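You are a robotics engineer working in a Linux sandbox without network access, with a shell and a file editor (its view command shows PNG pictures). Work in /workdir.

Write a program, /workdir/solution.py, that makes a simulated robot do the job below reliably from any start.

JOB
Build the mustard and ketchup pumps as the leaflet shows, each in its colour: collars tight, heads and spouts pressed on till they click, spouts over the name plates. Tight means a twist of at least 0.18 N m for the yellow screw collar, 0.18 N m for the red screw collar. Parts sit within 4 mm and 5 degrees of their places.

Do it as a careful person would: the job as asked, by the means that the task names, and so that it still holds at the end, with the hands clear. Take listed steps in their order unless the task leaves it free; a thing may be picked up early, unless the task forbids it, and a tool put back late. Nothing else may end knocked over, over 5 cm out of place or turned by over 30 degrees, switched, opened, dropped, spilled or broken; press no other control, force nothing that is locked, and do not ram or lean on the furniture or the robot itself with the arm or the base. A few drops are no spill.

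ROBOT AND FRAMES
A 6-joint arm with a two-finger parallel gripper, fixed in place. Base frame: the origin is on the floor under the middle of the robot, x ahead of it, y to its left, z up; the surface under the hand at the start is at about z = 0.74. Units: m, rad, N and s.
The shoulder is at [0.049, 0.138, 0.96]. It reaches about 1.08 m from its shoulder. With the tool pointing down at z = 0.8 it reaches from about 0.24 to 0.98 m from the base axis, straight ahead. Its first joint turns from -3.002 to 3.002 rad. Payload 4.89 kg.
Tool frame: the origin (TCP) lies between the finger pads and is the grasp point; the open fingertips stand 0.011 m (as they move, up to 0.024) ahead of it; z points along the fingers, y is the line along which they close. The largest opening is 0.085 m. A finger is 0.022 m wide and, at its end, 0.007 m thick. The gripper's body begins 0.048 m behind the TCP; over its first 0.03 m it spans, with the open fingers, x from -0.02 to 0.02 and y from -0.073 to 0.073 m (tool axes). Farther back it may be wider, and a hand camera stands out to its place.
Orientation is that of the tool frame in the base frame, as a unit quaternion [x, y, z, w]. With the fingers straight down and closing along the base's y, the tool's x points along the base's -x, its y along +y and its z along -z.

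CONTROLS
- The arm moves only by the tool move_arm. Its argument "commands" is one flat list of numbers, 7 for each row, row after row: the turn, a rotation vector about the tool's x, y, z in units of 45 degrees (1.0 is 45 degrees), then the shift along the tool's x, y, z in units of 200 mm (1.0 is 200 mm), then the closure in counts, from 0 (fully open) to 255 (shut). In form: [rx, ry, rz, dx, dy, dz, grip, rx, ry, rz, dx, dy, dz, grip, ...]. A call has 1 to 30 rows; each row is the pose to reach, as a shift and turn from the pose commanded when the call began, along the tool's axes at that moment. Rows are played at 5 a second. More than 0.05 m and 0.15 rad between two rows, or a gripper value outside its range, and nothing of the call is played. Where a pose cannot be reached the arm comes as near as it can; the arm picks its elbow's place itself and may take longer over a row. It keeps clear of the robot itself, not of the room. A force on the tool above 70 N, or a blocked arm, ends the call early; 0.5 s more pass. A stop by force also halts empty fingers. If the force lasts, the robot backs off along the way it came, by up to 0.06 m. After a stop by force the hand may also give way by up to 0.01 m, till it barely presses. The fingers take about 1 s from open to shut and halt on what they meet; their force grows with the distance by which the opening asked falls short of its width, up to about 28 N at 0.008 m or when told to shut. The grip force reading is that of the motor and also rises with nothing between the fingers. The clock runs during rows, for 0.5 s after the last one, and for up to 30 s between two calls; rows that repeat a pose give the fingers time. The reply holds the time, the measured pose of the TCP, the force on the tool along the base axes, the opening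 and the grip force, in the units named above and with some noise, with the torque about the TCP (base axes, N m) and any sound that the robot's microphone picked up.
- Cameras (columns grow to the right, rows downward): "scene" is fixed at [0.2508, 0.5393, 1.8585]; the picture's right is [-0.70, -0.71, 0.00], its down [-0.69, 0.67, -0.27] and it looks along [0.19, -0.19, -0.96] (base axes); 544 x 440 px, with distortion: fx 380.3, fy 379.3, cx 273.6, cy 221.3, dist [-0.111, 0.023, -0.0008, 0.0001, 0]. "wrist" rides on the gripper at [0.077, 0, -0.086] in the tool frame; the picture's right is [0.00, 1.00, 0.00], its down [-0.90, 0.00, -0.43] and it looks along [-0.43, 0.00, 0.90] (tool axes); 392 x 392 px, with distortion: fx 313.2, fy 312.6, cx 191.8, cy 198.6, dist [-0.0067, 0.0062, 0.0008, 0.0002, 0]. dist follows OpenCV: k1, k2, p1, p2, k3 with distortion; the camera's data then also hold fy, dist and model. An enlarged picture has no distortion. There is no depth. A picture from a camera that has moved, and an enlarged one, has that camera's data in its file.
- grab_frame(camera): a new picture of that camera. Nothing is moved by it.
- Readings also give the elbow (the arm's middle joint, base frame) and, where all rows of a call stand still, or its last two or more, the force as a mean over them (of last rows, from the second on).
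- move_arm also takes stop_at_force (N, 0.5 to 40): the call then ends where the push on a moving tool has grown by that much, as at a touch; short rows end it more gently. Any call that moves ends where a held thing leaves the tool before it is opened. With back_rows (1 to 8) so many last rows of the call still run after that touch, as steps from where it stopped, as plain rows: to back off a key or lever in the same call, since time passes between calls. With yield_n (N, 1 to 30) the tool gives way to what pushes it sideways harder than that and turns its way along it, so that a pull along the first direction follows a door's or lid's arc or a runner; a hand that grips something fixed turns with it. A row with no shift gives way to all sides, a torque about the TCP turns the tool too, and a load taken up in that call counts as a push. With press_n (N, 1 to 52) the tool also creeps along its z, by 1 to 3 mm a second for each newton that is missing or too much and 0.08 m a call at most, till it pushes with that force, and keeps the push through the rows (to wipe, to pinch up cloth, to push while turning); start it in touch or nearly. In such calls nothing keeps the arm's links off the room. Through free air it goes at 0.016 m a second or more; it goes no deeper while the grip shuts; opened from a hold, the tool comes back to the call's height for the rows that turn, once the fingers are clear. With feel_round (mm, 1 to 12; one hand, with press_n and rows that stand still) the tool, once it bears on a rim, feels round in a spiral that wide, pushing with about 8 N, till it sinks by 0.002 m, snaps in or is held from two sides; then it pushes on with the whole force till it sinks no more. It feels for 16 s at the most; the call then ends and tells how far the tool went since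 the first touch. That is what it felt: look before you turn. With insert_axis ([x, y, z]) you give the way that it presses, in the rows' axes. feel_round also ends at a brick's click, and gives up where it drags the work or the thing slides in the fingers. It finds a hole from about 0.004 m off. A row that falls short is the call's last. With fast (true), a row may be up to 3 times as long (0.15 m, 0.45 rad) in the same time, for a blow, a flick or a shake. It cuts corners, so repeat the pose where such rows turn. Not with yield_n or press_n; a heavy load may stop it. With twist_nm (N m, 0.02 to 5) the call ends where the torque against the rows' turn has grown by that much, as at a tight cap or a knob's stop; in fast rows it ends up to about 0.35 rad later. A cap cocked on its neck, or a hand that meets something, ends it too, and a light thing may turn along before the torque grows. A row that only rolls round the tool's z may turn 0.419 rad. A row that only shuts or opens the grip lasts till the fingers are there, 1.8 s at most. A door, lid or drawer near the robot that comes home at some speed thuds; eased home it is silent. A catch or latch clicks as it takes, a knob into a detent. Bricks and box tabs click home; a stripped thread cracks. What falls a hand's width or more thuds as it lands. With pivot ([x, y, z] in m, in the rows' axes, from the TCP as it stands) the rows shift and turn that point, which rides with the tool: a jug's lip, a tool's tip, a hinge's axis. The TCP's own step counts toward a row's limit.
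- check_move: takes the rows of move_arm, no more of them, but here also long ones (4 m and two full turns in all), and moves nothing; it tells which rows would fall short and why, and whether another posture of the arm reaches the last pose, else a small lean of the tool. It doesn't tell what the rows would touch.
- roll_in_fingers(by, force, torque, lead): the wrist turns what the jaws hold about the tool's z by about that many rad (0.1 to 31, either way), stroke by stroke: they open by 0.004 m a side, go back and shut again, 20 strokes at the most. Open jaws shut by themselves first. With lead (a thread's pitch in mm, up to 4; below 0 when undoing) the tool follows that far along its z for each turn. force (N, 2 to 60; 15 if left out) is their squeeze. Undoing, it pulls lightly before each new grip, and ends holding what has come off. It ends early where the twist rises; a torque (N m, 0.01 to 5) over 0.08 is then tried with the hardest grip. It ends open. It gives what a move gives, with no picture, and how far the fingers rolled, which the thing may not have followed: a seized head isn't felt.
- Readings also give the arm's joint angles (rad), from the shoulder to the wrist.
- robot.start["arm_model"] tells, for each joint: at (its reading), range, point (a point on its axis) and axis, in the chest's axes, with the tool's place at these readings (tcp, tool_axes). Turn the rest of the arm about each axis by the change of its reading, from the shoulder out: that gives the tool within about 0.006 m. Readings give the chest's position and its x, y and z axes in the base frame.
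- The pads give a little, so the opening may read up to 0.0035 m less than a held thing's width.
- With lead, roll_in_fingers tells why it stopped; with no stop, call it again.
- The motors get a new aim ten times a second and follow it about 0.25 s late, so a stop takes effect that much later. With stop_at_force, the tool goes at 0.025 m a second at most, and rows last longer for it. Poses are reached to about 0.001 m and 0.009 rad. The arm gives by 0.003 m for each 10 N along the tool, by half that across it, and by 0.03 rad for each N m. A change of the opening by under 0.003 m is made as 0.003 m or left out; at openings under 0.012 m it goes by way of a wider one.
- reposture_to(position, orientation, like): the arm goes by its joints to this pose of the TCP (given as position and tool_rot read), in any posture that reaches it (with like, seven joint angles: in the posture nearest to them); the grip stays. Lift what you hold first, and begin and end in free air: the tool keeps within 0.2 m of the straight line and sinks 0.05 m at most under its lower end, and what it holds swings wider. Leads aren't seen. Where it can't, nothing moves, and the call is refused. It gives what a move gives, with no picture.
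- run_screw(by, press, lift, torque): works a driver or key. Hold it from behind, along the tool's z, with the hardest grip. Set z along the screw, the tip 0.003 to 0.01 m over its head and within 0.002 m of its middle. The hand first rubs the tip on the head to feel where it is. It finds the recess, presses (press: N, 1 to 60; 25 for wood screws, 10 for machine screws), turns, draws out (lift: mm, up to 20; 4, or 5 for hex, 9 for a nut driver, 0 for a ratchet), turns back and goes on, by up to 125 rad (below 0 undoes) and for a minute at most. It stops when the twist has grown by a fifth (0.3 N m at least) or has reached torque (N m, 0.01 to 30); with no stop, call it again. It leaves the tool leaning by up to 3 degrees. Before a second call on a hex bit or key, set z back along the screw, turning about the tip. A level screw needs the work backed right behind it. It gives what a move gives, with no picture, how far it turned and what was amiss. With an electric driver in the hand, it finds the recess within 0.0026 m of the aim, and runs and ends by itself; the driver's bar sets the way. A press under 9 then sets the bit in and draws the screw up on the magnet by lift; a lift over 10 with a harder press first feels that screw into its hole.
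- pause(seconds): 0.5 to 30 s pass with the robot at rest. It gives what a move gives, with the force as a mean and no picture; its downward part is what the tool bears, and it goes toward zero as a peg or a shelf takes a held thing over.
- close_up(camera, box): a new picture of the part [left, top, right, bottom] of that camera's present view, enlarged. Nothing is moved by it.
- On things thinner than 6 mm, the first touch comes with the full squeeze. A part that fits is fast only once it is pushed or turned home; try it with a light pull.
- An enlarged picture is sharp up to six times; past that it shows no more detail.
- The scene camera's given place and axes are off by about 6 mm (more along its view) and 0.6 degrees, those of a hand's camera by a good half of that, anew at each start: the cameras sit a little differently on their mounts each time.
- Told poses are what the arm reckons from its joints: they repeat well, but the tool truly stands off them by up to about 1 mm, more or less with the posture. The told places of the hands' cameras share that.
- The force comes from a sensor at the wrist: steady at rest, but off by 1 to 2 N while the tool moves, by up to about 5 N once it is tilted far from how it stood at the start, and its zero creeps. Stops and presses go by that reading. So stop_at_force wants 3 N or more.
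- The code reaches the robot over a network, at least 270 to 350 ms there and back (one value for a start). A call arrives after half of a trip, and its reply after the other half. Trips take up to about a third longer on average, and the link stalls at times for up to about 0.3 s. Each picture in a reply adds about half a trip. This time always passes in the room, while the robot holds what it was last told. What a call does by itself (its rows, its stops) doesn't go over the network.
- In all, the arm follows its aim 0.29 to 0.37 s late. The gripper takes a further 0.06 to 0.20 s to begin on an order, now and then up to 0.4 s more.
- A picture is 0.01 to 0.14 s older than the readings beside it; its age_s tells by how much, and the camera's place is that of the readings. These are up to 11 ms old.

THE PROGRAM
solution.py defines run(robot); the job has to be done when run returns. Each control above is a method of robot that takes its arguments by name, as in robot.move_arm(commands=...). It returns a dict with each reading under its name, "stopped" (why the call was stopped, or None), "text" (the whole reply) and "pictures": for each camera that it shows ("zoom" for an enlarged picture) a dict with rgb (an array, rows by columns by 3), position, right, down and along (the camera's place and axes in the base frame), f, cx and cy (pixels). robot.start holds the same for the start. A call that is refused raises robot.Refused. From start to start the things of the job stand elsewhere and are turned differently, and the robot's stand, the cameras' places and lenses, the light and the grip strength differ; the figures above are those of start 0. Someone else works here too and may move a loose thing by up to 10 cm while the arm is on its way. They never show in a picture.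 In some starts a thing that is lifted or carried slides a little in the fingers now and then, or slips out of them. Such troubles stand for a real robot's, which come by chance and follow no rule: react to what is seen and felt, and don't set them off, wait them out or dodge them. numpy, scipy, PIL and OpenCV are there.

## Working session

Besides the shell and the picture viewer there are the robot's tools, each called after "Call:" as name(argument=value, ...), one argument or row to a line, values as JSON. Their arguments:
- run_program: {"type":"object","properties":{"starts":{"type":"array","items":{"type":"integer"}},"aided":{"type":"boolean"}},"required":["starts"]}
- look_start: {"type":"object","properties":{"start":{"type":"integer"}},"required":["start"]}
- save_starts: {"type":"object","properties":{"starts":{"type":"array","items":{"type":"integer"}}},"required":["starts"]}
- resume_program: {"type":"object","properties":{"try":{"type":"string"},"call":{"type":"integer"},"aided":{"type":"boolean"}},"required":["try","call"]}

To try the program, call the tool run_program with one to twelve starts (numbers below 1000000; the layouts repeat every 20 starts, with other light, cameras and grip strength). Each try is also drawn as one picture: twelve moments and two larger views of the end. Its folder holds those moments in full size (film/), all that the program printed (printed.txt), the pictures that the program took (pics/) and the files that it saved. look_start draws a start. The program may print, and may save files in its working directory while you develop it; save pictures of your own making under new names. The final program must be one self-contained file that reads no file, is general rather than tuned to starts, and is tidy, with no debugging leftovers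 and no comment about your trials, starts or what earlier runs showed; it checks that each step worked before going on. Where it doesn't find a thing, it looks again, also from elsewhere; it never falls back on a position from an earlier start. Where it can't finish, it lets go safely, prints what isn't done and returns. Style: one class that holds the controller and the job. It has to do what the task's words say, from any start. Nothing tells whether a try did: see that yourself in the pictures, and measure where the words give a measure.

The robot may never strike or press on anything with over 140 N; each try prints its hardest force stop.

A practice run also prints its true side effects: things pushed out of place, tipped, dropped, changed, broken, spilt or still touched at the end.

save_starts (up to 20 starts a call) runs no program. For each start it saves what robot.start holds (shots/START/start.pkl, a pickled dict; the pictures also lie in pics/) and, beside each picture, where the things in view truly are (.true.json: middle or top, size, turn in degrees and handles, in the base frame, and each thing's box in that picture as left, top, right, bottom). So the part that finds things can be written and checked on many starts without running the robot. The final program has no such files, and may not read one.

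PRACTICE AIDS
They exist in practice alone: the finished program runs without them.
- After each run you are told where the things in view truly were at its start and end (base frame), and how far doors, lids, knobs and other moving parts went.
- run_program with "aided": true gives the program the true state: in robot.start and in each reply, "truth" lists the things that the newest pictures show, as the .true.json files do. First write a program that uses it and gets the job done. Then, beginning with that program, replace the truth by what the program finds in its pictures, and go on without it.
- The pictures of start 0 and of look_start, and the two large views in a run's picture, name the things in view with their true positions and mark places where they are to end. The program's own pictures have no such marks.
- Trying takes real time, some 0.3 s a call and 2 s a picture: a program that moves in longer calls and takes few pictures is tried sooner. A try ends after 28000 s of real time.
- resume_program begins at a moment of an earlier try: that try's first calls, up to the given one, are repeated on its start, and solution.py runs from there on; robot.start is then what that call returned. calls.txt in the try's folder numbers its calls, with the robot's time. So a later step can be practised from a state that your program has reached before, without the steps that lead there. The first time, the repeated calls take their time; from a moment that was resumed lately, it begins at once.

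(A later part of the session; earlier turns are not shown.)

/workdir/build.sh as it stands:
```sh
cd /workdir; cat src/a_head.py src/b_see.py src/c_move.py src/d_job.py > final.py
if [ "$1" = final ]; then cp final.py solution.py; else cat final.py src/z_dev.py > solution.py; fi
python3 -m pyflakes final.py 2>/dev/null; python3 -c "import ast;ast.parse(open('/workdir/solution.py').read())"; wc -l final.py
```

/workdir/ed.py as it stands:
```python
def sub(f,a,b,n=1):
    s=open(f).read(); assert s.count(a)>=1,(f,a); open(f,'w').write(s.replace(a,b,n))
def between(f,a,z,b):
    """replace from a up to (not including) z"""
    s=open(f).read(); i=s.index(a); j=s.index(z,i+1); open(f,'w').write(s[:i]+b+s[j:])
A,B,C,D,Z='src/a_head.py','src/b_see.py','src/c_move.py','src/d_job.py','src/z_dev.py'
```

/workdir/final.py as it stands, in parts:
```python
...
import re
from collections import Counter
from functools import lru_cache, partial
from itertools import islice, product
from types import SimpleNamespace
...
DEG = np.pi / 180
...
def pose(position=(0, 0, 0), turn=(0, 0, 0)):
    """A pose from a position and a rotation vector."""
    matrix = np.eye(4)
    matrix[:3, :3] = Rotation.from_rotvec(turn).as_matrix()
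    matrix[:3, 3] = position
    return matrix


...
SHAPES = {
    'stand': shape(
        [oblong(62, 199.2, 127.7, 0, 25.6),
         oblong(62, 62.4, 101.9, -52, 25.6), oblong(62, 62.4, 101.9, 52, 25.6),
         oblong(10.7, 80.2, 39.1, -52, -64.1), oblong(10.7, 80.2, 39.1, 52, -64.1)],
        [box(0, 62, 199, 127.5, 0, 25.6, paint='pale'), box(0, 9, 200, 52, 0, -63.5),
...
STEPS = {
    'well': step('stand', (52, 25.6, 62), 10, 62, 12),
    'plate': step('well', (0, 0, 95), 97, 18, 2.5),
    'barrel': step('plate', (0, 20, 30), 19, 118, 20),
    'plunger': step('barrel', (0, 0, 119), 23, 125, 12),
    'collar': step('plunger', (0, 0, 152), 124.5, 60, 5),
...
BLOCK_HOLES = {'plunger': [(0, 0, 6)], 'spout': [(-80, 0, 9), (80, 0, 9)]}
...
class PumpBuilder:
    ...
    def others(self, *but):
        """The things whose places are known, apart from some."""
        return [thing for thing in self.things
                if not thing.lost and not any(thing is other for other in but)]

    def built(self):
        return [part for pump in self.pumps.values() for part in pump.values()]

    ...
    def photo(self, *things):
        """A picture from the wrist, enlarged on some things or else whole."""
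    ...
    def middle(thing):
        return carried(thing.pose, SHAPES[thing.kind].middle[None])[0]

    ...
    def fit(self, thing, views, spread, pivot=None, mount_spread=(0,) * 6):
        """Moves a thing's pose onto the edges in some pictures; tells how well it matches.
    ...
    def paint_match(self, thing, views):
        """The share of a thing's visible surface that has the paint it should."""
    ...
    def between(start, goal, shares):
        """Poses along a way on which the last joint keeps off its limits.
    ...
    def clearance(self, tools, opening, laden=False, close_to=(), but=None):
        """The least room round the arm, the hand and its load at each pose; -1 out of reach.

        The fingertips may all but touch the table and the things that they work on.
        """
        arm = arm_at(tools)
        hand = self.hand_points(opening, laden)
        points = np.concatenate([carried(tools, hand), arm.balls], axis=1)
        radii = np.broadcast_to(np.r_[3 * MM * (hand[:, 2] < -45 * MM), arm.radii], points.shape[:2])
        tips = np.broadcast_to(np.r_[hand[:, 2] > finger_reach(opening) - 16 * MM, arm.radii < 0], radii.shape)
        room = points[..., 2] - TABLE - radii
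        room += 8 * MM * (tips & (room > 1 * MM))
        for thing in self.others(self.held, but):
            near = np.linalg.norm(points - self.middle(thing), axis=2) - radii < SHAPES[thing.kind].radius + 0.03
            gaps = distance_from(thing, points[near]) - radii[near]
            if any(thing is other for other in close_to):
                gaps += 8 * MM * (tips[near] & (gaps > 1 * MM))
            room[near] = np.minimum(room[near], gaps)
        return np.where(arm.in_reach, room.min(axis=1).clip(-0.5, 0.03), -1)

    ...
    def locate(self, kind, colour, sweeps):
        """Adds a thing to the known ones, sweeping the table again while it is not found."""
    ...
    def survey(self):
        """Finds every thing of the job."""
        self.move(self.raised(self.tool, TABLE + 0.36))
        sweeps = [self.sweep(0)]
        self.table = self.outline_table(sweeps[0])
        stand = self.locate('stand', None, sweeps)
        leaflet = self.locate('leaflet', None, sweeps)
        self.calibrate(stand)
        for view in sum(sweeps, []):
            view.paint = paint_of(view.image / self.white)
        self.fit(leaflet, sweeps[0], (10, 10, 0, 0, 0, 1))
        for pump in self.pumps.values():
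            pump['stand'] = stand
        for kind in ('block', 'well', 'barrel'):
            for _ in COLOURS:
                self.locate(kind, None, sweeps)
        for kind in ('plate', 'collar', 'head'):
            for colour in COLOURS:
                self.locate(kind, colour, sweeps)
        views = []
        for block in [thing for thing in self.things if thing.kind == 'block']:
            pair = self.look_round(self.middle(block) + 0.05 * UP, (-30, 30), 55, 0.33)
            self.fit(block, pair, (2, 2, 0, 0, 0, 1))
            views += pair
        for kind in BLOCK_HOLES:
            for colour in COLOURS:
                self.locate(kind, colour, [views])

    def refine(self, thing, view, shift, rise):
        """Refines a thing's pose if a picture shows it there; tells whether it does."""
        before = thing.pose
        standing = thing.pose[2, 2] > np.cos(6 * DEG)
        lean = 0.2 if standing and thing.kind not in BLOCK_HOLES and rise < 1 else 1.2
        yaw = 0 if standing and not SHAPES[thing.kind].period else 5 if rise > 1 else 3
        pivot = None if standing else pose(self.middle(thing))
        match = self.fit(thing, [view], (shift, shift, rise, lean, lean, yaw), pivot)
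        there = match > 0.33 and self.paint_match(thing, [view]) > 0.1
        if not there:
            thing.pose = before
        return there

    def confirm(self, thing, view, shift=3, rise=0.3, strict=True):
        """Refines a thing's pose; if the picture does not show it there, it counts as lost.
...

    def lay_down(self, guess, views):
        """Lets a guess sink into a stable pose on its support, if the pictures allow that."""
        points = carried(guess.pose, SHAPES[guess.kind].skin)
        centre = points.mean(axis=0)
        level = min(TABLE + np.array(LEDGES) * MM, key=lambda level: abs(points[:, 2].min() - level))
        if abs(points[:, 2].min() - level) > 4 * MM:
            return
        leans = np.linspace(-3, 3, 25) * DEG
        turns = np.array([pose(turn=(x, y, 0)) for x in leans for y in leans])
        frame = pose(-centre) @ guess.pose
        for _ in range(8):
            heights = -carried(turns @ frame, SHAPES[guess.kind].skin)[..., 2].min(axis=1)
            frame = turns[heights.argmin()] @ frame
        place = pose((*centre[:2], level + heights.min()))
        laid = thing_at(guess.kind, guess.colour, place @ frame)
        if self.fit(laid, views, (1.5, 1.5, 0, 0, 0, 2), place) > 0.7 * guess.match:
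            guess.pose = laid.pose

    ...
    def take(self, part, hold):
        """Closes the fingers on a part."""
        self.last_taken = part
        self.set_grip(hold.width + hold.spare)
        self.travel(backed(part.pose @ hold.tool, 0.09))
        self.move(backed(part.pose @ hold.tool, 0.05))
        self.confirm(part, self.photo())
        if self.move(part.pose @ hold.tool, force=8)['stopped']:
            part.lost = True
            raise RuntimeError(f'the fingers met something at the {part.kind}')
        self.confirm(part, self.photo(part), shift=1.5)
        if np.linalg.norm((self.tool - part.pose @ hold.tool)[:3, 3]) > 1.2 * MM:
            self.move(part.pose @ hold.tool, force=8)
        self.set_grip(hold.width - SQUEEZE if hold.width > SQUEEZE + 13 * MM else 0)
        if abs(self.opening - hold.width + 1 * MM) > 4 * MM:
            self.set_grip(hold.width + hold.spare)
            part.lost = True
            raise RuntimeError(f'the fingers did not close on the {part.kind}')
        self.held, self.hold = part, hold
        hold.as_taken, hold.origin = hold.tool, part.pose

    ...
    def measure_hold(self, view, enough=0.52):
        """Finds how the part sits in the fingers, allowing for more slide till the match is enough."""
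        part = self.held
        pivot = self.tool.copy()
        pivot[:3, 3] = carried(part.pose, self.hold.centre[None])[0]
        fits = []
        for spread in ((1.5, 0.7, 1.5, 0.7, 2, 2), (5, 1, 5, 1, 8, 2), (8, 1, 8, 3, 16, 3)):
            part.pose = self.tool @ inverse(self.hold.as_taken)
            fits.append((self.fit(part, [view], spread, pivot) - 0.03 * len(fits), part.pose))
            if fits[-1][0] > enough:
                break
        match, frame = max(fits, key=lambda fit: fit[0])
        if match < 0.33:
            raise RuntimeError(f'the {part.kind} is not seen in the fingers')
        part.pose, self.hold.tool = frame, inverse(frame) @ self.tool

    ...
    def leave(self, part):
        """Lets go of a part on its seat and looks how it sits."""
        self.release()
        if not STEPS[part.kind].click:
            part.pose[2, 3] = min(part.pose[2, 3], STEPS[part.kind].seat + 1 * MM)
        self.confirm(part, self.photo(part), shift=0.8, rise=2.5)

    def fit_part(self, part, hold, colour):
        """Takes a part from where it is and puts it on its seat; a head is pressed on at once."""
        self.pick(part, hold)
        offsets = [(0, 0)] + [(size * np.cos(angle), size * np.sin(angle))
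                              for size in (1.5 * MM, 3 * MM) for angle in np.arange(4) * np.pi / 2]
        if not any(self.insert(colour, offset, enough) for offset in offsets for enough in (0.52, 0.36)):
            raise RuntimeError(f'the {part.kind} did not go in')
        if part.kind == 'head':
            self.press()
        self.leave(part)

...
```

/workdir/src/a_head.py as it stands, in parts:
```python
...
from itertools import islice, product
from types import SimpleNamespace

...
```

```bash
cd /workdir; awk -F'[][ ]' '$2>=1900' runs/031_start6/log.txt | cut -c1-200 | grep -vE "weigh" | head -120
```

```text
[1900 3255s 5419r]  insert False [0 0] dz 118.6 w 31.6
[1903 3258s 5427r]   fit barrel v271 m=0.62 paint=0.74 hand d [ 0.95 -0.19 -0.04] [ 0.04 -1.63 -0.33] truth_err [ 3.26 -0.38  1.55] yaw -0.0 tilt 1.5/1 
[1903 3258s 5428r]   fit plate v271 m=0.43 paint=0.85  d [2.5  0.52 0.1 ] [ 0.01  0.04 -4.64] truth_err [ 1.43  1.34 -4.65] yaw -4.5 tilt 1.3/5 
[1905 3264s 5440r]    reply move_arm stopped: stopped in row 9: the force on the tool changed by as much a heard: None F [-0.7, -1.7, -1.2] p [0.6487, 0.3439, 0.9761] w 0.0316 
[1907 3266s 5443r]  insert False [1.5 0. ] dz 117.9 w 31.6
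[1910 3269s 5448r]   fit barrel v272 m=0.64 paint=0.80 hand d [ 1.08 -0.23 -0.21] [ 0.04 -1.37 -0.34] truth_err [ 3.45 -0.38  1.15] yaw -0.0 tilt 0.6/1 
[1910 3269s 5448r]   fit plate v272 m=0.66 paint=0.86  d [-0.5   1.12 -0.04] [0.01 0.01 5.12] truth_err [ 0.96 -0.53 -0.7 ] yaw 0.6 tilt 1.3/0 
[1914 3280s 5471r]    reply move_arm stopped: stopped in row 25: the force on the tool changed by as much  heard: None F [0.1, -1.4, 0.0] p [0.6471, 0.3434, 0.8889] w 0.0316 
[1915 3281s 5474r]  insert True [1.5 0. ] dz 1.2 w 31.6
[1919 3286s 5481r]   fit barrel v273 m=0.87 paint=0.83  d [-0.05 -0.03 -0.82] [-0.11 -0.18  0.  ] truth_err [2.79 0.25 0.68] yaw -0.0 tilt 0.2/0 
[1919 3286s 5493r] NOTE lay plunger 50
[1919 3286s 5493r]  hold cost 1.64 centre [  0.   0. 138.] yaw 45 spare 20 tilt 25 roll 0.28 at [0.751, -0.004, 0.894]
[1924 3305s 5511r]   fit plunger v274 m=0.56 paint=0.74  d [-0.14 -0.08 -0.02] [ 0.15  0.36 -0.  ] truth_err [ 2.28 -0.71 -1.02] yaw -0.0 tilt 0.3/0 
[1927 3310s 5519r]   fit plunger v275 m=0.62 paint=0.77  d [-0.25 -0.07  0.03] [ 0.2   0.51 -0.  ] truth_err [ 2.7  -1.04 -1.  ] yaw 0.0 tilt 0.8/0 
[1932 3317s 5527r]   fit plunger v276 m=0.59 paint=0.81 hand d [0.63 0.12 0.61] [ 0.05 -0.31 -0.2 ] truth_err [ 2.81 -1.1  -1.14] yaw -0.0 tilt 0.5/0 
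[1932 3317s 5527r]  set_down [ 0.58 -0.06  0.75]
[1958 3389s 5635r]   fit plunger v280 m=0.45 paint=0.88  d [ 0.17 -0.04 -0.  ] [0.   0.   0.05] truth_err [ 1.41 -0.07 -0.93] yaw 0.0 tilt 90.0/90 
[1958 3389s 5635r] NOTE search_at plunger [ 0.62 -0.1   0.79] True 186.29/0.58 at [624, -101, 748] inc 90 truth_err [ 1.41 -0.07 -0.93] yaw 0.0 tilt 90.0/90
[1958 3389s 5635r] NOTE drag plunger
[1962 3426s 5692r]    reply move_arm stopped: stopped in row 10: the force on the tool changed by as much  heard: None F [-0.4, 0.0, 0.8] p [0.6158, -0.0993, 0.7773] w 0.0 
[1984 3488s 5793r]   fit plunger v286 m=0.47 paint=0.88  d [0.   0.02 0.  ] [-0.   -0.    0.02] truth_err [0.57 0.31 0.12] yaw 0.0 tilt 90.1/90 
[1984 3488s 5793r] NOTE search_at plunger [ 0.62 -0.1   0.75] True 186.29/0.58 at [665, -170, 748] inc 90 truth_err [0.57 0.31 0.12] yaw 0.0 tilt 90.1/90
[1984 3488s 5793r] NOTE dragged [ 40.16 -68.62   0.05]
[1984 3488s 5793r] STEP plunger red
[1984 3488s 5795r]  hold cost 3.21 centre [  0.   0. 130.] yaw 180 spare 20 tilt 35 roll 0.17 at [0.715, -0.219, 0.77]
[1990 3507s 5817r]   fit plunger v289 m=0.58 paint=0.82  d [-0.19 -0.29  0.01] [ 0.25  0.26 -0.04] truth_err [0.38 0.01 0.13] yaw 0.0 tilt 90.5/90 
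[1993 3512s 5825r]   fit plunger v290 m=0.58 paint=0.81  d [ 0.21 -0.21 -0.04] [0.16 0.17 0.06] truth_err [ 0.58 -0.2   0.09] yaw -0.0 tilt 90.7/90 
[2000 3526s 5847r]   fit plunger v291 m=0.58 paint=0.89 hand d [ 0.84 -0.55  0.58] [ 0.05 -0.27 -0.61] truth_err [ 0.78 -0.4  -0.09] yaw -0.0 tilt 0.6/1 
[2000 3526s 5847r]   fit barrel v291 m=0.00 paint=0.49  d [-0. -0. -0.] [-0.  0.  0.] truth_err [2.79 0.25 0.68] yaw -0.0 tilt 0.2/0 
[2002 3534s 5863r]    reply move_arm stopped: stopped in row 26: the force on the tool changed by as much  heard: None F [0.6, -0.8, 0.2] p [0.6408, 0.3435, 0.9102] w 0.0096 
[2003 3536s 5867r]  insert True [0 0] dz 0.8 w 9.6
[2007 3540s 5874r]   fit plunger v292 m=0.57 paint=0.35  d [ 0.01  0.07 -0.11] [-0.3  -0.03 -0.  ] truth_err [ 1.17 -0.49 -0.36] yaw 0.0 tilt 0.4/0 
[2007 3540s 5878r] NOTE lay collar 90
[2007 3540s 5878r]  hold cost 2.38 centre [ 0.  0. 13.] yaw 150 spare 20 tilt 40 roll 0.90 at [0.434, 0.206, 0.768]
[2013 3552s 5893r]   fit collar v293 m=0.73 paint=0.89  d [ 1.53 -0.55  0.07] [-0.01 -0.03 -0.  ] truth_err [ 2.84 -1.06  0.07] yaw -0.0 tilt 0.0/0 
[2016 3558s 5898r]   fit collar v294 m=0.65 paint=0.83  d [0.36 0.11 0.39] [ 0.   -0.03  0.  ] truth_err [ 3.19 -0.95  0.45] yaw 0.0 tilt 0.1/0 
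[2020 3563s 5909r]   fit collar v295 m=0.81 paint=0.84 hand d [ 0.26  0.4  -0.35] [-0.   -0.47  0.03] truth_err [ 2.11 -0.57  0.43] yaw -0.0 tilt 0.4/0 
[2020 3563s 5909r]  set_down [0.37 0.5  0.76]
[2022 3571s 5925r]    reply move_arm stopped: stopped in row 11: the force on the tool changed by as much  heard: None F [-1.9, 3.7, 4.2] p [0.3956, 0.5042, 0.7717] w 0.0431 
[2044 3628s 6017r]   fit collar v299 m=0.42 paint=0.91  d [ 0.35  0.43 -0.  ] [-0.   -0.    0.62] truth_err [ 2.03  0.3  -0.18] yaw -0.0 tilt 90.1/90 
[2044 3628s 6017r] NOTE search_at collar [0.38 0.5  0.76] True 0.44/0.00 at [381, 500, 763] inc 90 truth_err [ 1.67 -0.1   0.9 ] yaw 0.0 tilt 89.6/90
[2044 3628s 6018r] NOTE lay collar 170
[2044 3628s 6018r]  hold cost 2.54 centre [ 0.  0. 13.] yaw -30 spare 20 tilt 40 roll 0.56 at [0.372, 0.498, 0.774]
[2050 3644s 6035r]   fit collar v302 m=0.54 paint=0.69  d [ 0.09 -0.07 -0.22] [ 0.17 -0.62 -0.05] truth_err [ 1.76 -0.17  0.68] yaw -0.0 tilt 88.9/90 
[2053 3650s 6039r]   fit collar v303 m=0.54 paint=0.67  d [0.94 0.2  0.19] [-0.04  0.13 -0.13] truth_err [2.7  0.03 0.87] yaw 0.0 tilt 89.1/90 
[2058 3656s 6047r]   fit collar v304 m=0.55 paint=0.73 hand d [ 0.01 -0.58 -0.3 ] [-0.05 -0.29 -0.48] truth_err [2.37 0.57 1.04] yaw 0.0 tilt 88.7/90 
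[2058 3656s 6047r]  set_down [0.38 0.5  0.77]
[2061 3665s 6065r]    reply move_arm stopped: stopped in row 11: the force on the tool changed by as much  heard: None F [-3.4, -1.3, 5.1] p [0.3765, 0.5087, 0.7644] w 0.0428 
[2083 3722s 6143r]   fit collar v308 m=0.52 paint=0.84  d [ 0.31  0.31 -0.  ] [ 0.  0. -0.] truth_err [1.55 0.21 0.03] yaw -0.0 tilt 179.9/180 
[2083 3722s 6143r] NOTE search_at collar [0.38 0.5  0.75] True 0.44/0.00 at [382, 500, 752] inc 180 truth_err [1.55 0.21 0.03] yaw -0.0 tilt 179.9/180
[2083 3722s 6143r] STEP collar red
[2083 3722s 6148r] NOTE shift collar
[2083 3722s 6152r]  hold cost 2.58 centre [ 0.  0. 13.] yaw 0 spare 20 tilt 40 roll -0.61 at [0.378, 0.488, 0.766]
[2089 3745s 6182r]   fit collar v311 m=0.55 paint=0.93  d [-0.28  0.29  0.01] [-0.61  0.25 -0.01] truth_err [1.27 0.5  0.04] yaw -0.0 tilt 179.3/180 
[2092 3750s 6190r]   fit collar v312 m=0.49 paint=0.97  d [-0.19  0.83  0.45] [ 0.03  0.07 -0.01] truth_err [1.08 1.33 0.49] yaw -0.0 tilt 179.3/180 
[2097 3756s 6204r]   fit collar v313 m=0.64 paint=0.86 hand d [ 0.34 -0.68 -1.41] [-0.02 -0.72  0.15] truth_err [0.98 0.32 0.87] yaw -0.0 tilt 179.9/180 
[2097 3756s 6204r]  set_down [0.37 0.5  0.76]
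[2099 3765s 6219r]    reply move_arm stopped: stopped in row 11: the force on the tool changed by as much  heard: None F [-0.5, -1.5, 0.4] p [0.3667, 0.4995, 0.7728] w 0.0428 
[2101 3768s 6221r] STEP collar red
[2121 3825s 6302r]   fit collar v317 m=0.54 paint=0.92  d [-0.02  0.   -0.  ] [ 0.    0.   -0.15] truth_err [ 1.5  -0.6   0.74] yaw -0.0 tilt 89.9/90 
[2121 3825s 6302r] NOTE search_at collar [0.38 0.5  0.76] True 0.44/0.00 at [382, 499, 762] inc 90 truth_err [ 1.5  -0.6   0.74] yaw -0.0 tilt 89.9/90
[2121 3825s 6303r]  hold cost 2.45 centre [ 0.  0. 13.] yaw 15 spare 20 tilt 40 roll 0.41 at [0.393, 0.498, 0.773]
[2127 3842s 6324r]   fit collar v320 m=0.72 paint=0.92  d [ 0.59 -0.01 -0.05] [0.   0.2  0.39] truth_err [ 2.09 -0.62  0.68] yaw 0.0 tilt 90.1/90 
[2130 3847s 6331r]   fit collar v321 m=0.75 paint=0.87  d [0.56 0.15 0.02] [ 0.01 -1.31 -0.21] truth_err [ 2.65 -0.47  0.7 ] yaw -0.0 tilt 88.8/90 
[2136 3857s 6350r]   fit collar v322 m=0.65 paint=0.80 hand d [ 0.32 -0.05  1.04] [ 0.01 -0.84 -0.09] truth_err [0.99 0.13 1.65] yaw 0.0 tilt 0.6/1 
[2136 3857s 6350r]   fit plunger v322 m=0.61 paint=0.35  d [0.08 0.01 0.  ] [0.11 0.07 0.  ] truth_err [ 1.34 -0.62 -0.35] yaw -0.0 tilt 0.3/0 
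[2139 3864s 6367r]    reply move_arm stopped: stopped in row 13: the force on the tool changed by as much  heard: None F [-0.7, -1.5, -0.5] p [0.6505, 0.344, 0.8894] w 0.0437 
[2140 3866s 6371r]  insert True [0 0] dz 1.7 w 43.7
[2144 3870s 6378r]   fit collar v323 m=0.79 paint=0.98  d [-0.04 -0.22 -0.31] [-0.13 -0.07 -0.  ] truth_err [1.59 0.15 1.19] yaw 0.0 tilt 0.5/0 
[2151 3944s 6492r]    roll t: 3944.4 | position: [0.661, 0.3441, 0.8893] | tool_rot: [0.111, 0.994, 0.004, 0.007] | contact_force: [-0.6, -0.4, 0.0] | mean force: [-0.7, -0.53, 0.01] | wrist_torque: [
[2154 3947s 6496r]   fit collar v324 m=0.67 paint=0.89  d [ 0.46 -0.35  0.54] [ 0.33  0.83 -0.  ] truth_err [ 1.22 -0.27  2.54] yaw 0.0 tilt 0.5/0 
[2154 3947s 6496r] STEP head red
[2154 3947s 6501r]  hold cost 0.42 centre [ 0.  0. 18.] yaw 150 spare 20 tilt 0 roll -0.10 at [0.481, -0.138, 0.777]
[2160 3963s 6516r]   fit head v325 m=0.71 paint=0.97  d [ 0.74  0.07 -0.08] [ 0.    0.01 -0.  ] truth_err [ 1.96 -0.99 -0.08] yaw 0.0 tilt 0.0/0 
[2163 3968s 6523r]   fit head v326 m=0.88 paint=0.95  d [ 0.78 -0.18  0.01] [-0.  0.  0.] truth_err [ 2.75 -1.17 -0.07] yaw 0.0 tilt 0.0/0 
[2170 3982s 6541r]   fit head v327 m=0.83 paint=0.88 hand d [-0.07 -0.7   0.11] [ 0.01 -0.16 -0.  ] truth_err [ 2.7  -0.34 -0.8 ] yaw 0.0 tilt 0.3/0 
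[2170 3982s 6541r]   fit plunger v327 m=0.49 paint=0.35  d [ 0.22 -0.1   0.  ] [ 0.28  0.37 -0.  ] truth_err [ 2.05 -0.09 -0.35] yaw -0.0 tilt 0.3/0 
[2174 3989s 6553r]    reply move_arm stopped: stopped in row 6: the force on the tool changed by as much a heard: None F [-0.6, 0.1, -0.1] p [0.6645, 0.3445, 0.9443] w 0.0347 
[2175 3990s 6554r]  insert True [0 0] dz 4.9 w 34.7
[2176 3992s 6558r]    reply move_arm stopped: stopped in row 5: the force on the tool changed by as much a heard: snap F [-0.5, -0.5, 1.7] p [0.6647, 0.3444, 0.9392] w 0.0347 
[2181 3998s 6567r]   fit head v328 m=0.76 paint=0.91  d [0.74 0.65 1.  ] [-0.48  0.73  0.  ] truth_err [ 1.54  0.46 -0.  ] yaw 0.0 tilt 0.8/0 
[2181 3998s 6571r] NOTE lay spout 50
[2181 3998s 6571r]  hold cost 1.76 centre [ 0.  0. 41.] yaw 105 spare 20 tilt 25 roll 2.41 at [0.786, -0.079, 0.805]
[2188 4014s 6581r]   fit spout v329 m=0.67 paint=0.73  d [-1.06  0.09 -0.03] [ 0.3   0.15 -0.39] truth_err [ 1.92 -0.4  -1.76] yaw -0.7 tilt 0.7/2 
[2191 4020s 6586r]   fit spout v330 m=0.74 paint=0.76  d [-0.23 -0.15  0.03] [ 0.15 -0.08  0.  ] truth_err [ 1.63 -0.65 -1.78] yaw -0.7 tilt 0.7/2 
[2195 4025s 6596r]   fit spout v331 m=0.58 paint=0.82 hand d [-0.22  1.45 -0.29] [-0.06 -0.75 -1.32] truth_err [ 1.14 -1.38 -1.56] yaw 1.0 tilt 0.2/1 
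[2195 4025s 6596r]  set_down [ 0.55 -0.11  0.75]
[2199 4037s 6610r]    reply move_arm stopped: stopped in row 11: the force on the tool changed by as much  heard: None F [-0.8, 2.1, 0.0] p [0.5788, -0.134, 0.784] w 0.0177 
[2221 4102s 6741r]   fit spout v335 m=0.47 paint=0.64  d [ 0.52 -0.02  0.  ] [-0.    0.    0.35] truth_err [ 0.62  0.84 -0.64] yaw -0.3 tilt 90.0/90 
[2221 4102s 6741r] NOTE search_at spout [ 0.58 -0.14  0.75] True 132.31/0.70 at [578, -132, 746] inc 90 truth_err [ 0.62  0.84 -0.64] yaw -0.3 tilt 90.0/90
[2221 4102s 6741r] NOTE drag spout
[2225 4136s 6801r]    reply move_arm stopped: stopped in row 10: the force on the tool changed by as much  heard: None F [-1.2, -0.3, 2.0] p [0.5837, -0.1166, 0.7818] w 0.0 
[2247 4208s 6950r]   fit spout v341 m=0.49 paint=0.66  d [ 0.26 -0.04  0.  ] [-0.   0.   0.1] truth_err [ 0.29  1.47 -0.6 ] yaw 0.8 tilt 90.1/90 
[2247 4208s 6950r] NOTE search_at spout [ 0.58 -0.13  0.75] True 132.31/0.70 at [537, -203, 746] inc 90 truth_err [ 0.29  1.47 -0.6 ] yaw 0.8 tilt 90.1/90
[2247 4208s 6950r] NOTE dragged [-40.33 -70.37   0.04]
[2247 4208s 6950r] STEP spout red
[2247 4208s 6952r]  hold cost 5.52 centre [ 0.  0. 35.] yaw 180 spare 20 tilt 36 roll -0.23 at [0.557, -0.189, 0.771]
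[2253 4222s 6966r]   fit spout v344 m=0.56 paint=0.74  d [ 0.59 -0.29 -0.03] [-0.42 -0.49  0.32] truth_err [ 0.88  1.19 -0.62] yaw -4.8 tilt 89.5/90 
[2256 4228s 6973r]   fit spout v345 m=0.68 paint=0.74  d [-0.3   0.15 -0.04] [-0.14  0.15 -0.68] truth_err [ 0.59  1.34 -0.66] yaw -4.8 tilt 89.6/90 
[2262 4239s 6988r]   fit spout v346 m=0.55 paint=0.81 hand d [ 0.76 -0.29  1.28] [ 0.03 -0.22 -0.49] truth_err [ 1.83  1.3  -0.88] yaw 1.6 tilt 0.7/0 
[2262 4239s 6989r]   fit plate v346 m=0.50 paint=0.85  d [1.42 0.32 0.14] [-0.06 -0.01  1.17] truth_err [ 0.38 -0.2  -0.56] yaw 0.8 tilt 1.2/0 
[2265 4246s 7001r]    reply move_arm stopped: stopped in row 8: the force on the tool changed by as much a heard: None F [1.2, -0.7, -0.9] p [0.6434, 0.286, 0.8842] w 0.018 
[2266 4247s 7005r]  insert True [0 0] dz 1.3 w 18.0
[2270 4252s 7014r]   fit spout v347 m=0.40 paint=0.96  d [ 0.13 -0.18 -0.01] [0.69 0.31 1.17] truth_err [2.9  1.34 0.15] yaw 4.1 tilt 0.9/4 
[2270 4252s 7014r] NOTE spout clicked False yaw vs seat/stand/plate [np.float64(16.2), np.float64(17.1), np.float64(15.3)] truth_err [2.9  1.34 0.15] yaw 4.1 tilt 0.9/4
[2270 4252s 7021r]  hold cost 0.95 centre [ 0.  0. 41.] yaw 90 spare 20 tilt 1 roll 1.48 at [0.665, 0.292, 0.889]
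[2276 4269s 7043r]   fit spout v348 m=0.46 paint=0.87  d [ 0.48 -0.94 -0.02] [ 0.07  0.5  -3.02] truth_err [ 2.51 -0.03  0.04] yaw 1.1 tilt 1.2/4 
[2279 4274s 7052r]   fit spout v349 m=0.50 paint=0.75  d [-0.21  0.21 -0.01] [-0.2   0.37 -0.91] truth_err [2.18 0.2  0.07] yaw 0.2 tilt 1.3/4 
[2282 4280s 7068r]    reply move_arm stopped: stopped in row 4: the force on the tool changed by as much a heard: snap F [-0.6, -0.1, 0.1] p [0.6656, 0.2918, 0.8855] w 0.018 
[2287 4285s 7080r]   fit spout v350 m=0.71 paint=0.91  d [ 0.8  -0.07  0.03] [-0.01  0.56 -1.34] truth_err [ 0.97 -0.3  -2.29] yaw 0.2 tilt 0.7/0 
[2287 4285s 7080r] NOTE spout clicked True yaw vs seat/stand/plate [np.float64(-1.7), np.float64(-0.9), np.float64(-2.6)] truth_err [ 0.97 -0.3  -2.29] yaw 0.2 tilt 0.7/0
[2288 4288s 7083r] END
```

```bash
cd /workdir; cp -r src src_bak5; cat > p.py <<'E'
from ed import *
sub(D,'''            fits.append((self.fit(part, [view], spread, pivot) - 0.03 * len(fits), part.pose))
            if fits[-1][0] > enough:
                break
        match, frame = max(fits, key=lambda fit: fit[0])
''','''            match = self.fit(part, [view], spread, pivot) - 0.03 * len(fits)
            fits.append((match + 0.3 * self.paint_match(part, [view]), match, part.pose))
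            if match > enough:
                break
        _, match, frame = max(fits, key=lambda fit: fit[0])
''')
between(D,'    def refine(self','    def lay_down','''    def confirm(self, thing, view, shift=3, rise=0.3, least=0.33, strict=True):
        """Refines a thing's pose; if the picture does not show it there, it counts as lost.

        Unless strict, that is not so for a thing that is out of sight or was just searched for.
        """
        before = thing.pose
        standing = thing.pose[2, 2] > np.cos(6 * DEG)
        lean = 0.2 if standing and thing.kind not in BLOCK_HOLES and rise < 1 else 1.2
        yaw = 0 if standing and not SHAPES[thing.kind].period else 5 if rise > 1 else 3
        pivot = None if standing else pose(self.middle(thing))
        match = self.fit(thing, [view], (shift, shift, rise, lean, lean, yaw), pivot)
        if match < least or self.paint_match(thing, [view]) < 0.1:
            thing.pose = before
            if strict or thing.seen > 15 and not thing.searched:
                thing.lost = True
                raise RuntimeError(f'the {thing.kind} is not where it was expected')

''')
sub(D,'''        self.confirm(part, self.photo(part), shift=0.8, rise=2.5)

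    def fit_part''','''        least = 0.33 if part.kind == 'spout' else 0.5
        self.confirm(part, self.photo(part), shift=0.8, rise=2.5, least=least)

    def fit_part''')
sub(D,'''        self.last_taken = part
''','''        self.last_taken, part.searched = part, False
''')
sub(D,'''            raise RuntimeError(f'the {part.kind} did not go in')
''','''            self.pumps[colour][STEPS[part.kind].parent].lost = True
            raise RuntimeError(f'the {part.kind} did not go in')
''')
sub(C,"        for thing in self.others(self.held, but):\n","        for thing in self.others(self.held, but) + [part for part in self.built() if part.lost]:\n")
sub(D,'''        leaflet = self.locate('leaflet', None, sweeps)
''','''        with suppress(LookupError):
            self.locate('leaflet', None, sweeps)
''')
sub(D,'''        self.fit(leaflet, sweeps[0], (10, 10, 0, 0, 0, 1))
''','''        for leaflet in self.others(stand):
            self.fit(leaflet, sweeps[0], (10, 10, 0, 0, 0, 1))
''')
sub(A,"from collections import Counter\n","from collections import Counter\nfrom contextlib import suppress\n")
E
python3 p.py; grep -n "refine(" src/*.py ex13.py; sh build.sh; awk 'length>100' final.py | wc -l; awk 'length>110' final.py | wc -l;  awk 'length>120' final.py | wc -l
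```

```text
1533 final.py
61
4
0
```

```bash
cd /workdir; for f in src/a_head.py src/b_see.py src/c_move.py src/d_job.py; do awk -v f=$f 'length>100{print substr(f,5,1)":"NR": "$0}' $f; done
cat > unused.py <<'E'
import ast,re,collections
src=open('final.py').read(); t=ast.parse(src)
names=collections.Counter(re.findall(r'[A-Za-z_]\w*',re.sub(r'""".*?"""','',src,flags=re.S)))
for n in ast.walk(t):
    if isinstance(n,(ast.FunctionDef,ast.ClassDef)) and names[n.name]<2: print('unused def',n.name)
    if isinstance(n,ast.alias) and names[(n.asname or n.name).split('.')[0]]<2: print('unused import',n.name)
    if isinstance(n,ast.FunctionDef):
        st={x.id for x in ast.walk(n) if isinstance(x,ast.Name) and isinstance(x.ctx,ast.Store)}|{a.arg for a in n.args.args}
        ld={x.id for x in ast.walk(n) if isinstance(x,ast.Name) and isinstance(x.ctx,ast.Load)}
        if st-ld-{'_'}: print(n.name,'unused locals',st-ld-{'_'})
for n in t.body:
    if isinstance(n,ast.Assign):
        for x in ast.walk(n.targets[0]):
            if isinstance(x,ast.Name) and names[x.id]<2: print('unused const',x.id)
at=collections.Counter((x.attr,type(x.ctx).__name__) for x in ast.walk(t) if isinstance(x,ast.Attribute))
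print('stored never loaded',[a for a,c in at if c=='Store' and (a,'Load') not in at])
kw={k.arg for x in ast.walk(t) if isinstance(x,ast.Call) and getattr(x.func,'id','')=='SimpleNamespace' for k in x.keywords}
print('fields never loaded',[k for k in kw if (k,'Load') not in at])
E
python3 unused.py
```

```text
a:234:     'collar': [((0, 0, 13), 44, depth, ALL_ROUND) for depth in (7, 2)] + [((0, 0, 7), 44, 9, ALL_ROUND)],
a:235:     'head': [((0, 0, z), 35.3, depth, ALL_ROUND) for z, depth in ((18, 9), (18, 4), (9, 10), (18, 0))]
a:304:     return np.interp(opening / MM, (18, 32, 45, 58, 72, 85), (24.1, 23.4, 21.8, 19.5, 16, 10.9)) * MM
a:362:     return np.dstack([(hue < 72) & (saturation > np.interp(hue, (28, 30, 35, 38), (1, 0.6, 0.56, 0.3))),
b:99:         hiders += [(SHAPES[other.kind].solids, other.pose, -0.4 * MM) for other in self.others(thing)
b:162:         extent = max(spread[:3].max(), spread[3:6].max() * SHAPES[thing.kind].radius, spread[6:9].max())
b:174:                 slopes = [sign * vectors @ frame[:3, :3] for sign, frame in ((1, pivot), (-1, camera))
b:258:             soft = cv2.GaussianBlur(view.image, (0, 0), 0.4 * cell * view.focal[0] / (camera[2, 3] - level))
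b:260:                 cv2.warpPerspective(layer, warp, cells, flags=cv2.INTER_LINEAR | cv2.WARP_INVERSE_MAP)
b:263:             xx, yy, xy = (np.einsum('ijk,ijk->ij', *pair) for pair in ((dx, dx), (dy, dy), (dx, dy)))
b:287:         """How well a stencil, turned by a yaw, matches the charts at every place inside their rim."""
b:299:             score *= (total.clip(0) / len(rows)) ** (1 if channel is None else 1 / max(len(stencil) - 1, 1))
b:350:         guesses = list(islice(self.candidates(kind, colour, views, WORK_AREA, ways_to_lie(kind, inclines)),
b:370:         """Fits guesses to some pictures; gives those that differ, by the edges that bear them out."""
b:388:         return (np.linalg.norm(self.middle(one) - self.middle(other)) < 6 * MM and change[2, 2] > 0.98
c:12:         poses = np.array([start @ pose(turn=share * swing) @ yawed(share * roll) for share in shares])
c:33:         rows = np.c_[turn_of(steps) / (45 * DEG), steps[:, :3, 3] / 0.2, np.full(len(steps), closure)]
c:94:         radii = np.broadcast_to(np.r_[3 * MM * (hand[:, 2] < -45 * MM), arm.radii], points.shape[:2])
c:95:         tips = np.broadcast_to(np.r_[hand[:, 2] > finger_reach(opening) - 16 * MM, arm.radii < 0], radii.shape)
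c:99:             near = np.linalg.norm(points - self.middle(thing), axis=2) - radii < SHAPES[thing.kind].radius + 0.03
c:107:         """The pose lifted till all in the hand is above a height, and moved in or out to be in reach."""
c:167:         views = [self.look_at(target, turn, pitch, distance, TABLE + 0.19, *things) for turn in turns]
d:17:         while not (found := find(kind, colour, sum(sweeps, []))) or found[0].merit < 0.1 / len(sweeps):
d:30:         if not any(self.fit(stand, views, (5, 5, 0, 0, 0, 1.5), None, (4, 4, 8, 0.4, 0.4, 0.4)) > least
d:34:                            for channel, points in self.shown_spots(stand, view) if PAINTS[channel] == 'pale'])
d:90:         level = min(TABLE + np.array(LEDGES) * MM, key=lambda level: abs(points[:, 2].min() - level))
d:105:         """Turns a lying well's pose to the side that is open: the closed ones mirror the green table."""
d:122:                          for turn in ALL_ROUND[::6 if abs(well.pose[2, 0]) > 0.9 else 12]), key=warmth)
d:131:         guesses = [thing_at(part.kind, part.colour, part.pose), *self.in_blocks(part.kind, part.colour)]
d:132:         for low, high, most in ((0.99, 2, 3), (0.3, 0.99, 5), (-0.3, 0.3, 8), (-0.9, -0.3, 4), (-2, -0.9, 3)):
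d:135:                     in self.pumps.items() if STEPS[part.kind].parent in pump and part.kind not in pump]
d:139:             rivals = [guess for guess in guesses if np.linalg.norm(self.middle(guess) - spot) < 0.06]
d:140:             guesses = [guess for guess in guesses if np.linalg.norm(self.middle(guess) - spot) >= 0.06]
d:162:         """Finds the stand again, and takes off the list of what is built a part that has left it."""
d:170:         self.fit(found, self.look_round(self.middle(found), (-60, 60), 65, 0.36), (3, 3, 0, 0, 0, 1))
d:200:         return down and right_way_round and error[2, 2] > 0.99 and np.linalg.norm(error[:3, 3]) < 12 * MM
d:219:         room = np.min([self.clearance(poses, hold.width + 14 * MM, close_to=self.pumps[colour].values())
d:237:             holds = np.concatenate([pose(centre) @ closing @ tilts @ forward for closing in closings])
d:240:             holds = holds[(tools[:, 2, 2] < -np.cos(STEEPEST)) & (slant < min(slant.min() + 0.15, 0.7))
d:241:                           & arm_at(backed(tools, 0.11)).in_reach & arm_at(lifted(tools, 0.05)).in_reach]
d:251:                 costs = self.effort(tools, room) + penalty + 0.3 * rank + (1 - sight / (30 * DEG)).clip(0)
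d:270:         """A pose on a clear part of the table at which a held part can be put, so turned; or None."""
d:271:         places = np.array([(x, y, TABLE) for x in np.arange(0.3, 0.8, 0.04) for y in np.arange(-0.5, 0.8, 0.04)
d:272:                            if self.on_table((x, y), 0.1) and 0.45 < np.hypot(x - SHOULDER[0], y) < 0.75])
d:292:             moves = np.array([pose(share * length * way) @ top @ yawed(share * turn * DEG) @ inverse(top)
d:297:             if room.min() > min(room[0], 10 * MM) - 2 * MM and self.on_table(self.middle(part), 0.06):
d:314:             cost = np.max([self.effort(frames, self.clearance(frames, opening, close_to=self.things, but=part))
d:315:                            for frames in (lifted(tools, 0.04), *(moves[::6, None] @ tools))], axis=0)
d:348:         """Finds how the part sits in the fingers, allowing for more slide till the match is enough."""
d:373:             return pose((*offset, height)) @ self.seat(part.kind, colour) @ yawed(yaw) @ self.hold.tool
d:413:             for turn in (pose(turn=turn_of(part.pose)), pose(turn=45 * DEG * self.hold.tool[:3, 1])):
d:421:         """Draws a part that cannot be taken into the open, with the fingertips pressed on its top."""
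d:437:         Where the part cannot be taken at all, a neighbour in the way is moved, or it is dragged out.
d:456:         for other in sorted(self.others(part, *self.built()), key=lambda other: self.gap(part, other)):
d:479:         if not any(self.insert(colour, offset, enough) for offset in offsets for enough in (0.52, 0.36)):
d:487:         """Presses a part on till it clicks, a spout aimed over its name plate; tells whether it is so."""
d:520:         reply = self.note(self.robot.roll_in_fingers(by=16, force=15, torque=TIGHT_TWIST, lead=THREAD_PITCH))
d:525:         return 'rose to the torque' in reply['text'] and collar.pose[2, 3] < TIGHT_COLLAR_SEAT + 3.5 * MM
d:554:         fasten = {'collar': self.tighten, 'head': self.press_home, 'spout': self.press_home}.get(kind)
d:559:         return [(kind, colour) for kind in STEPS for colour in COLOURS if kind not in self.pumps[colour]]
d:567:         while left := [(kind, colour) for kind, colour in self.steps_left() if colour not in given_up]:
unused def __init__
stored never loaded []
fields never loaded []
```

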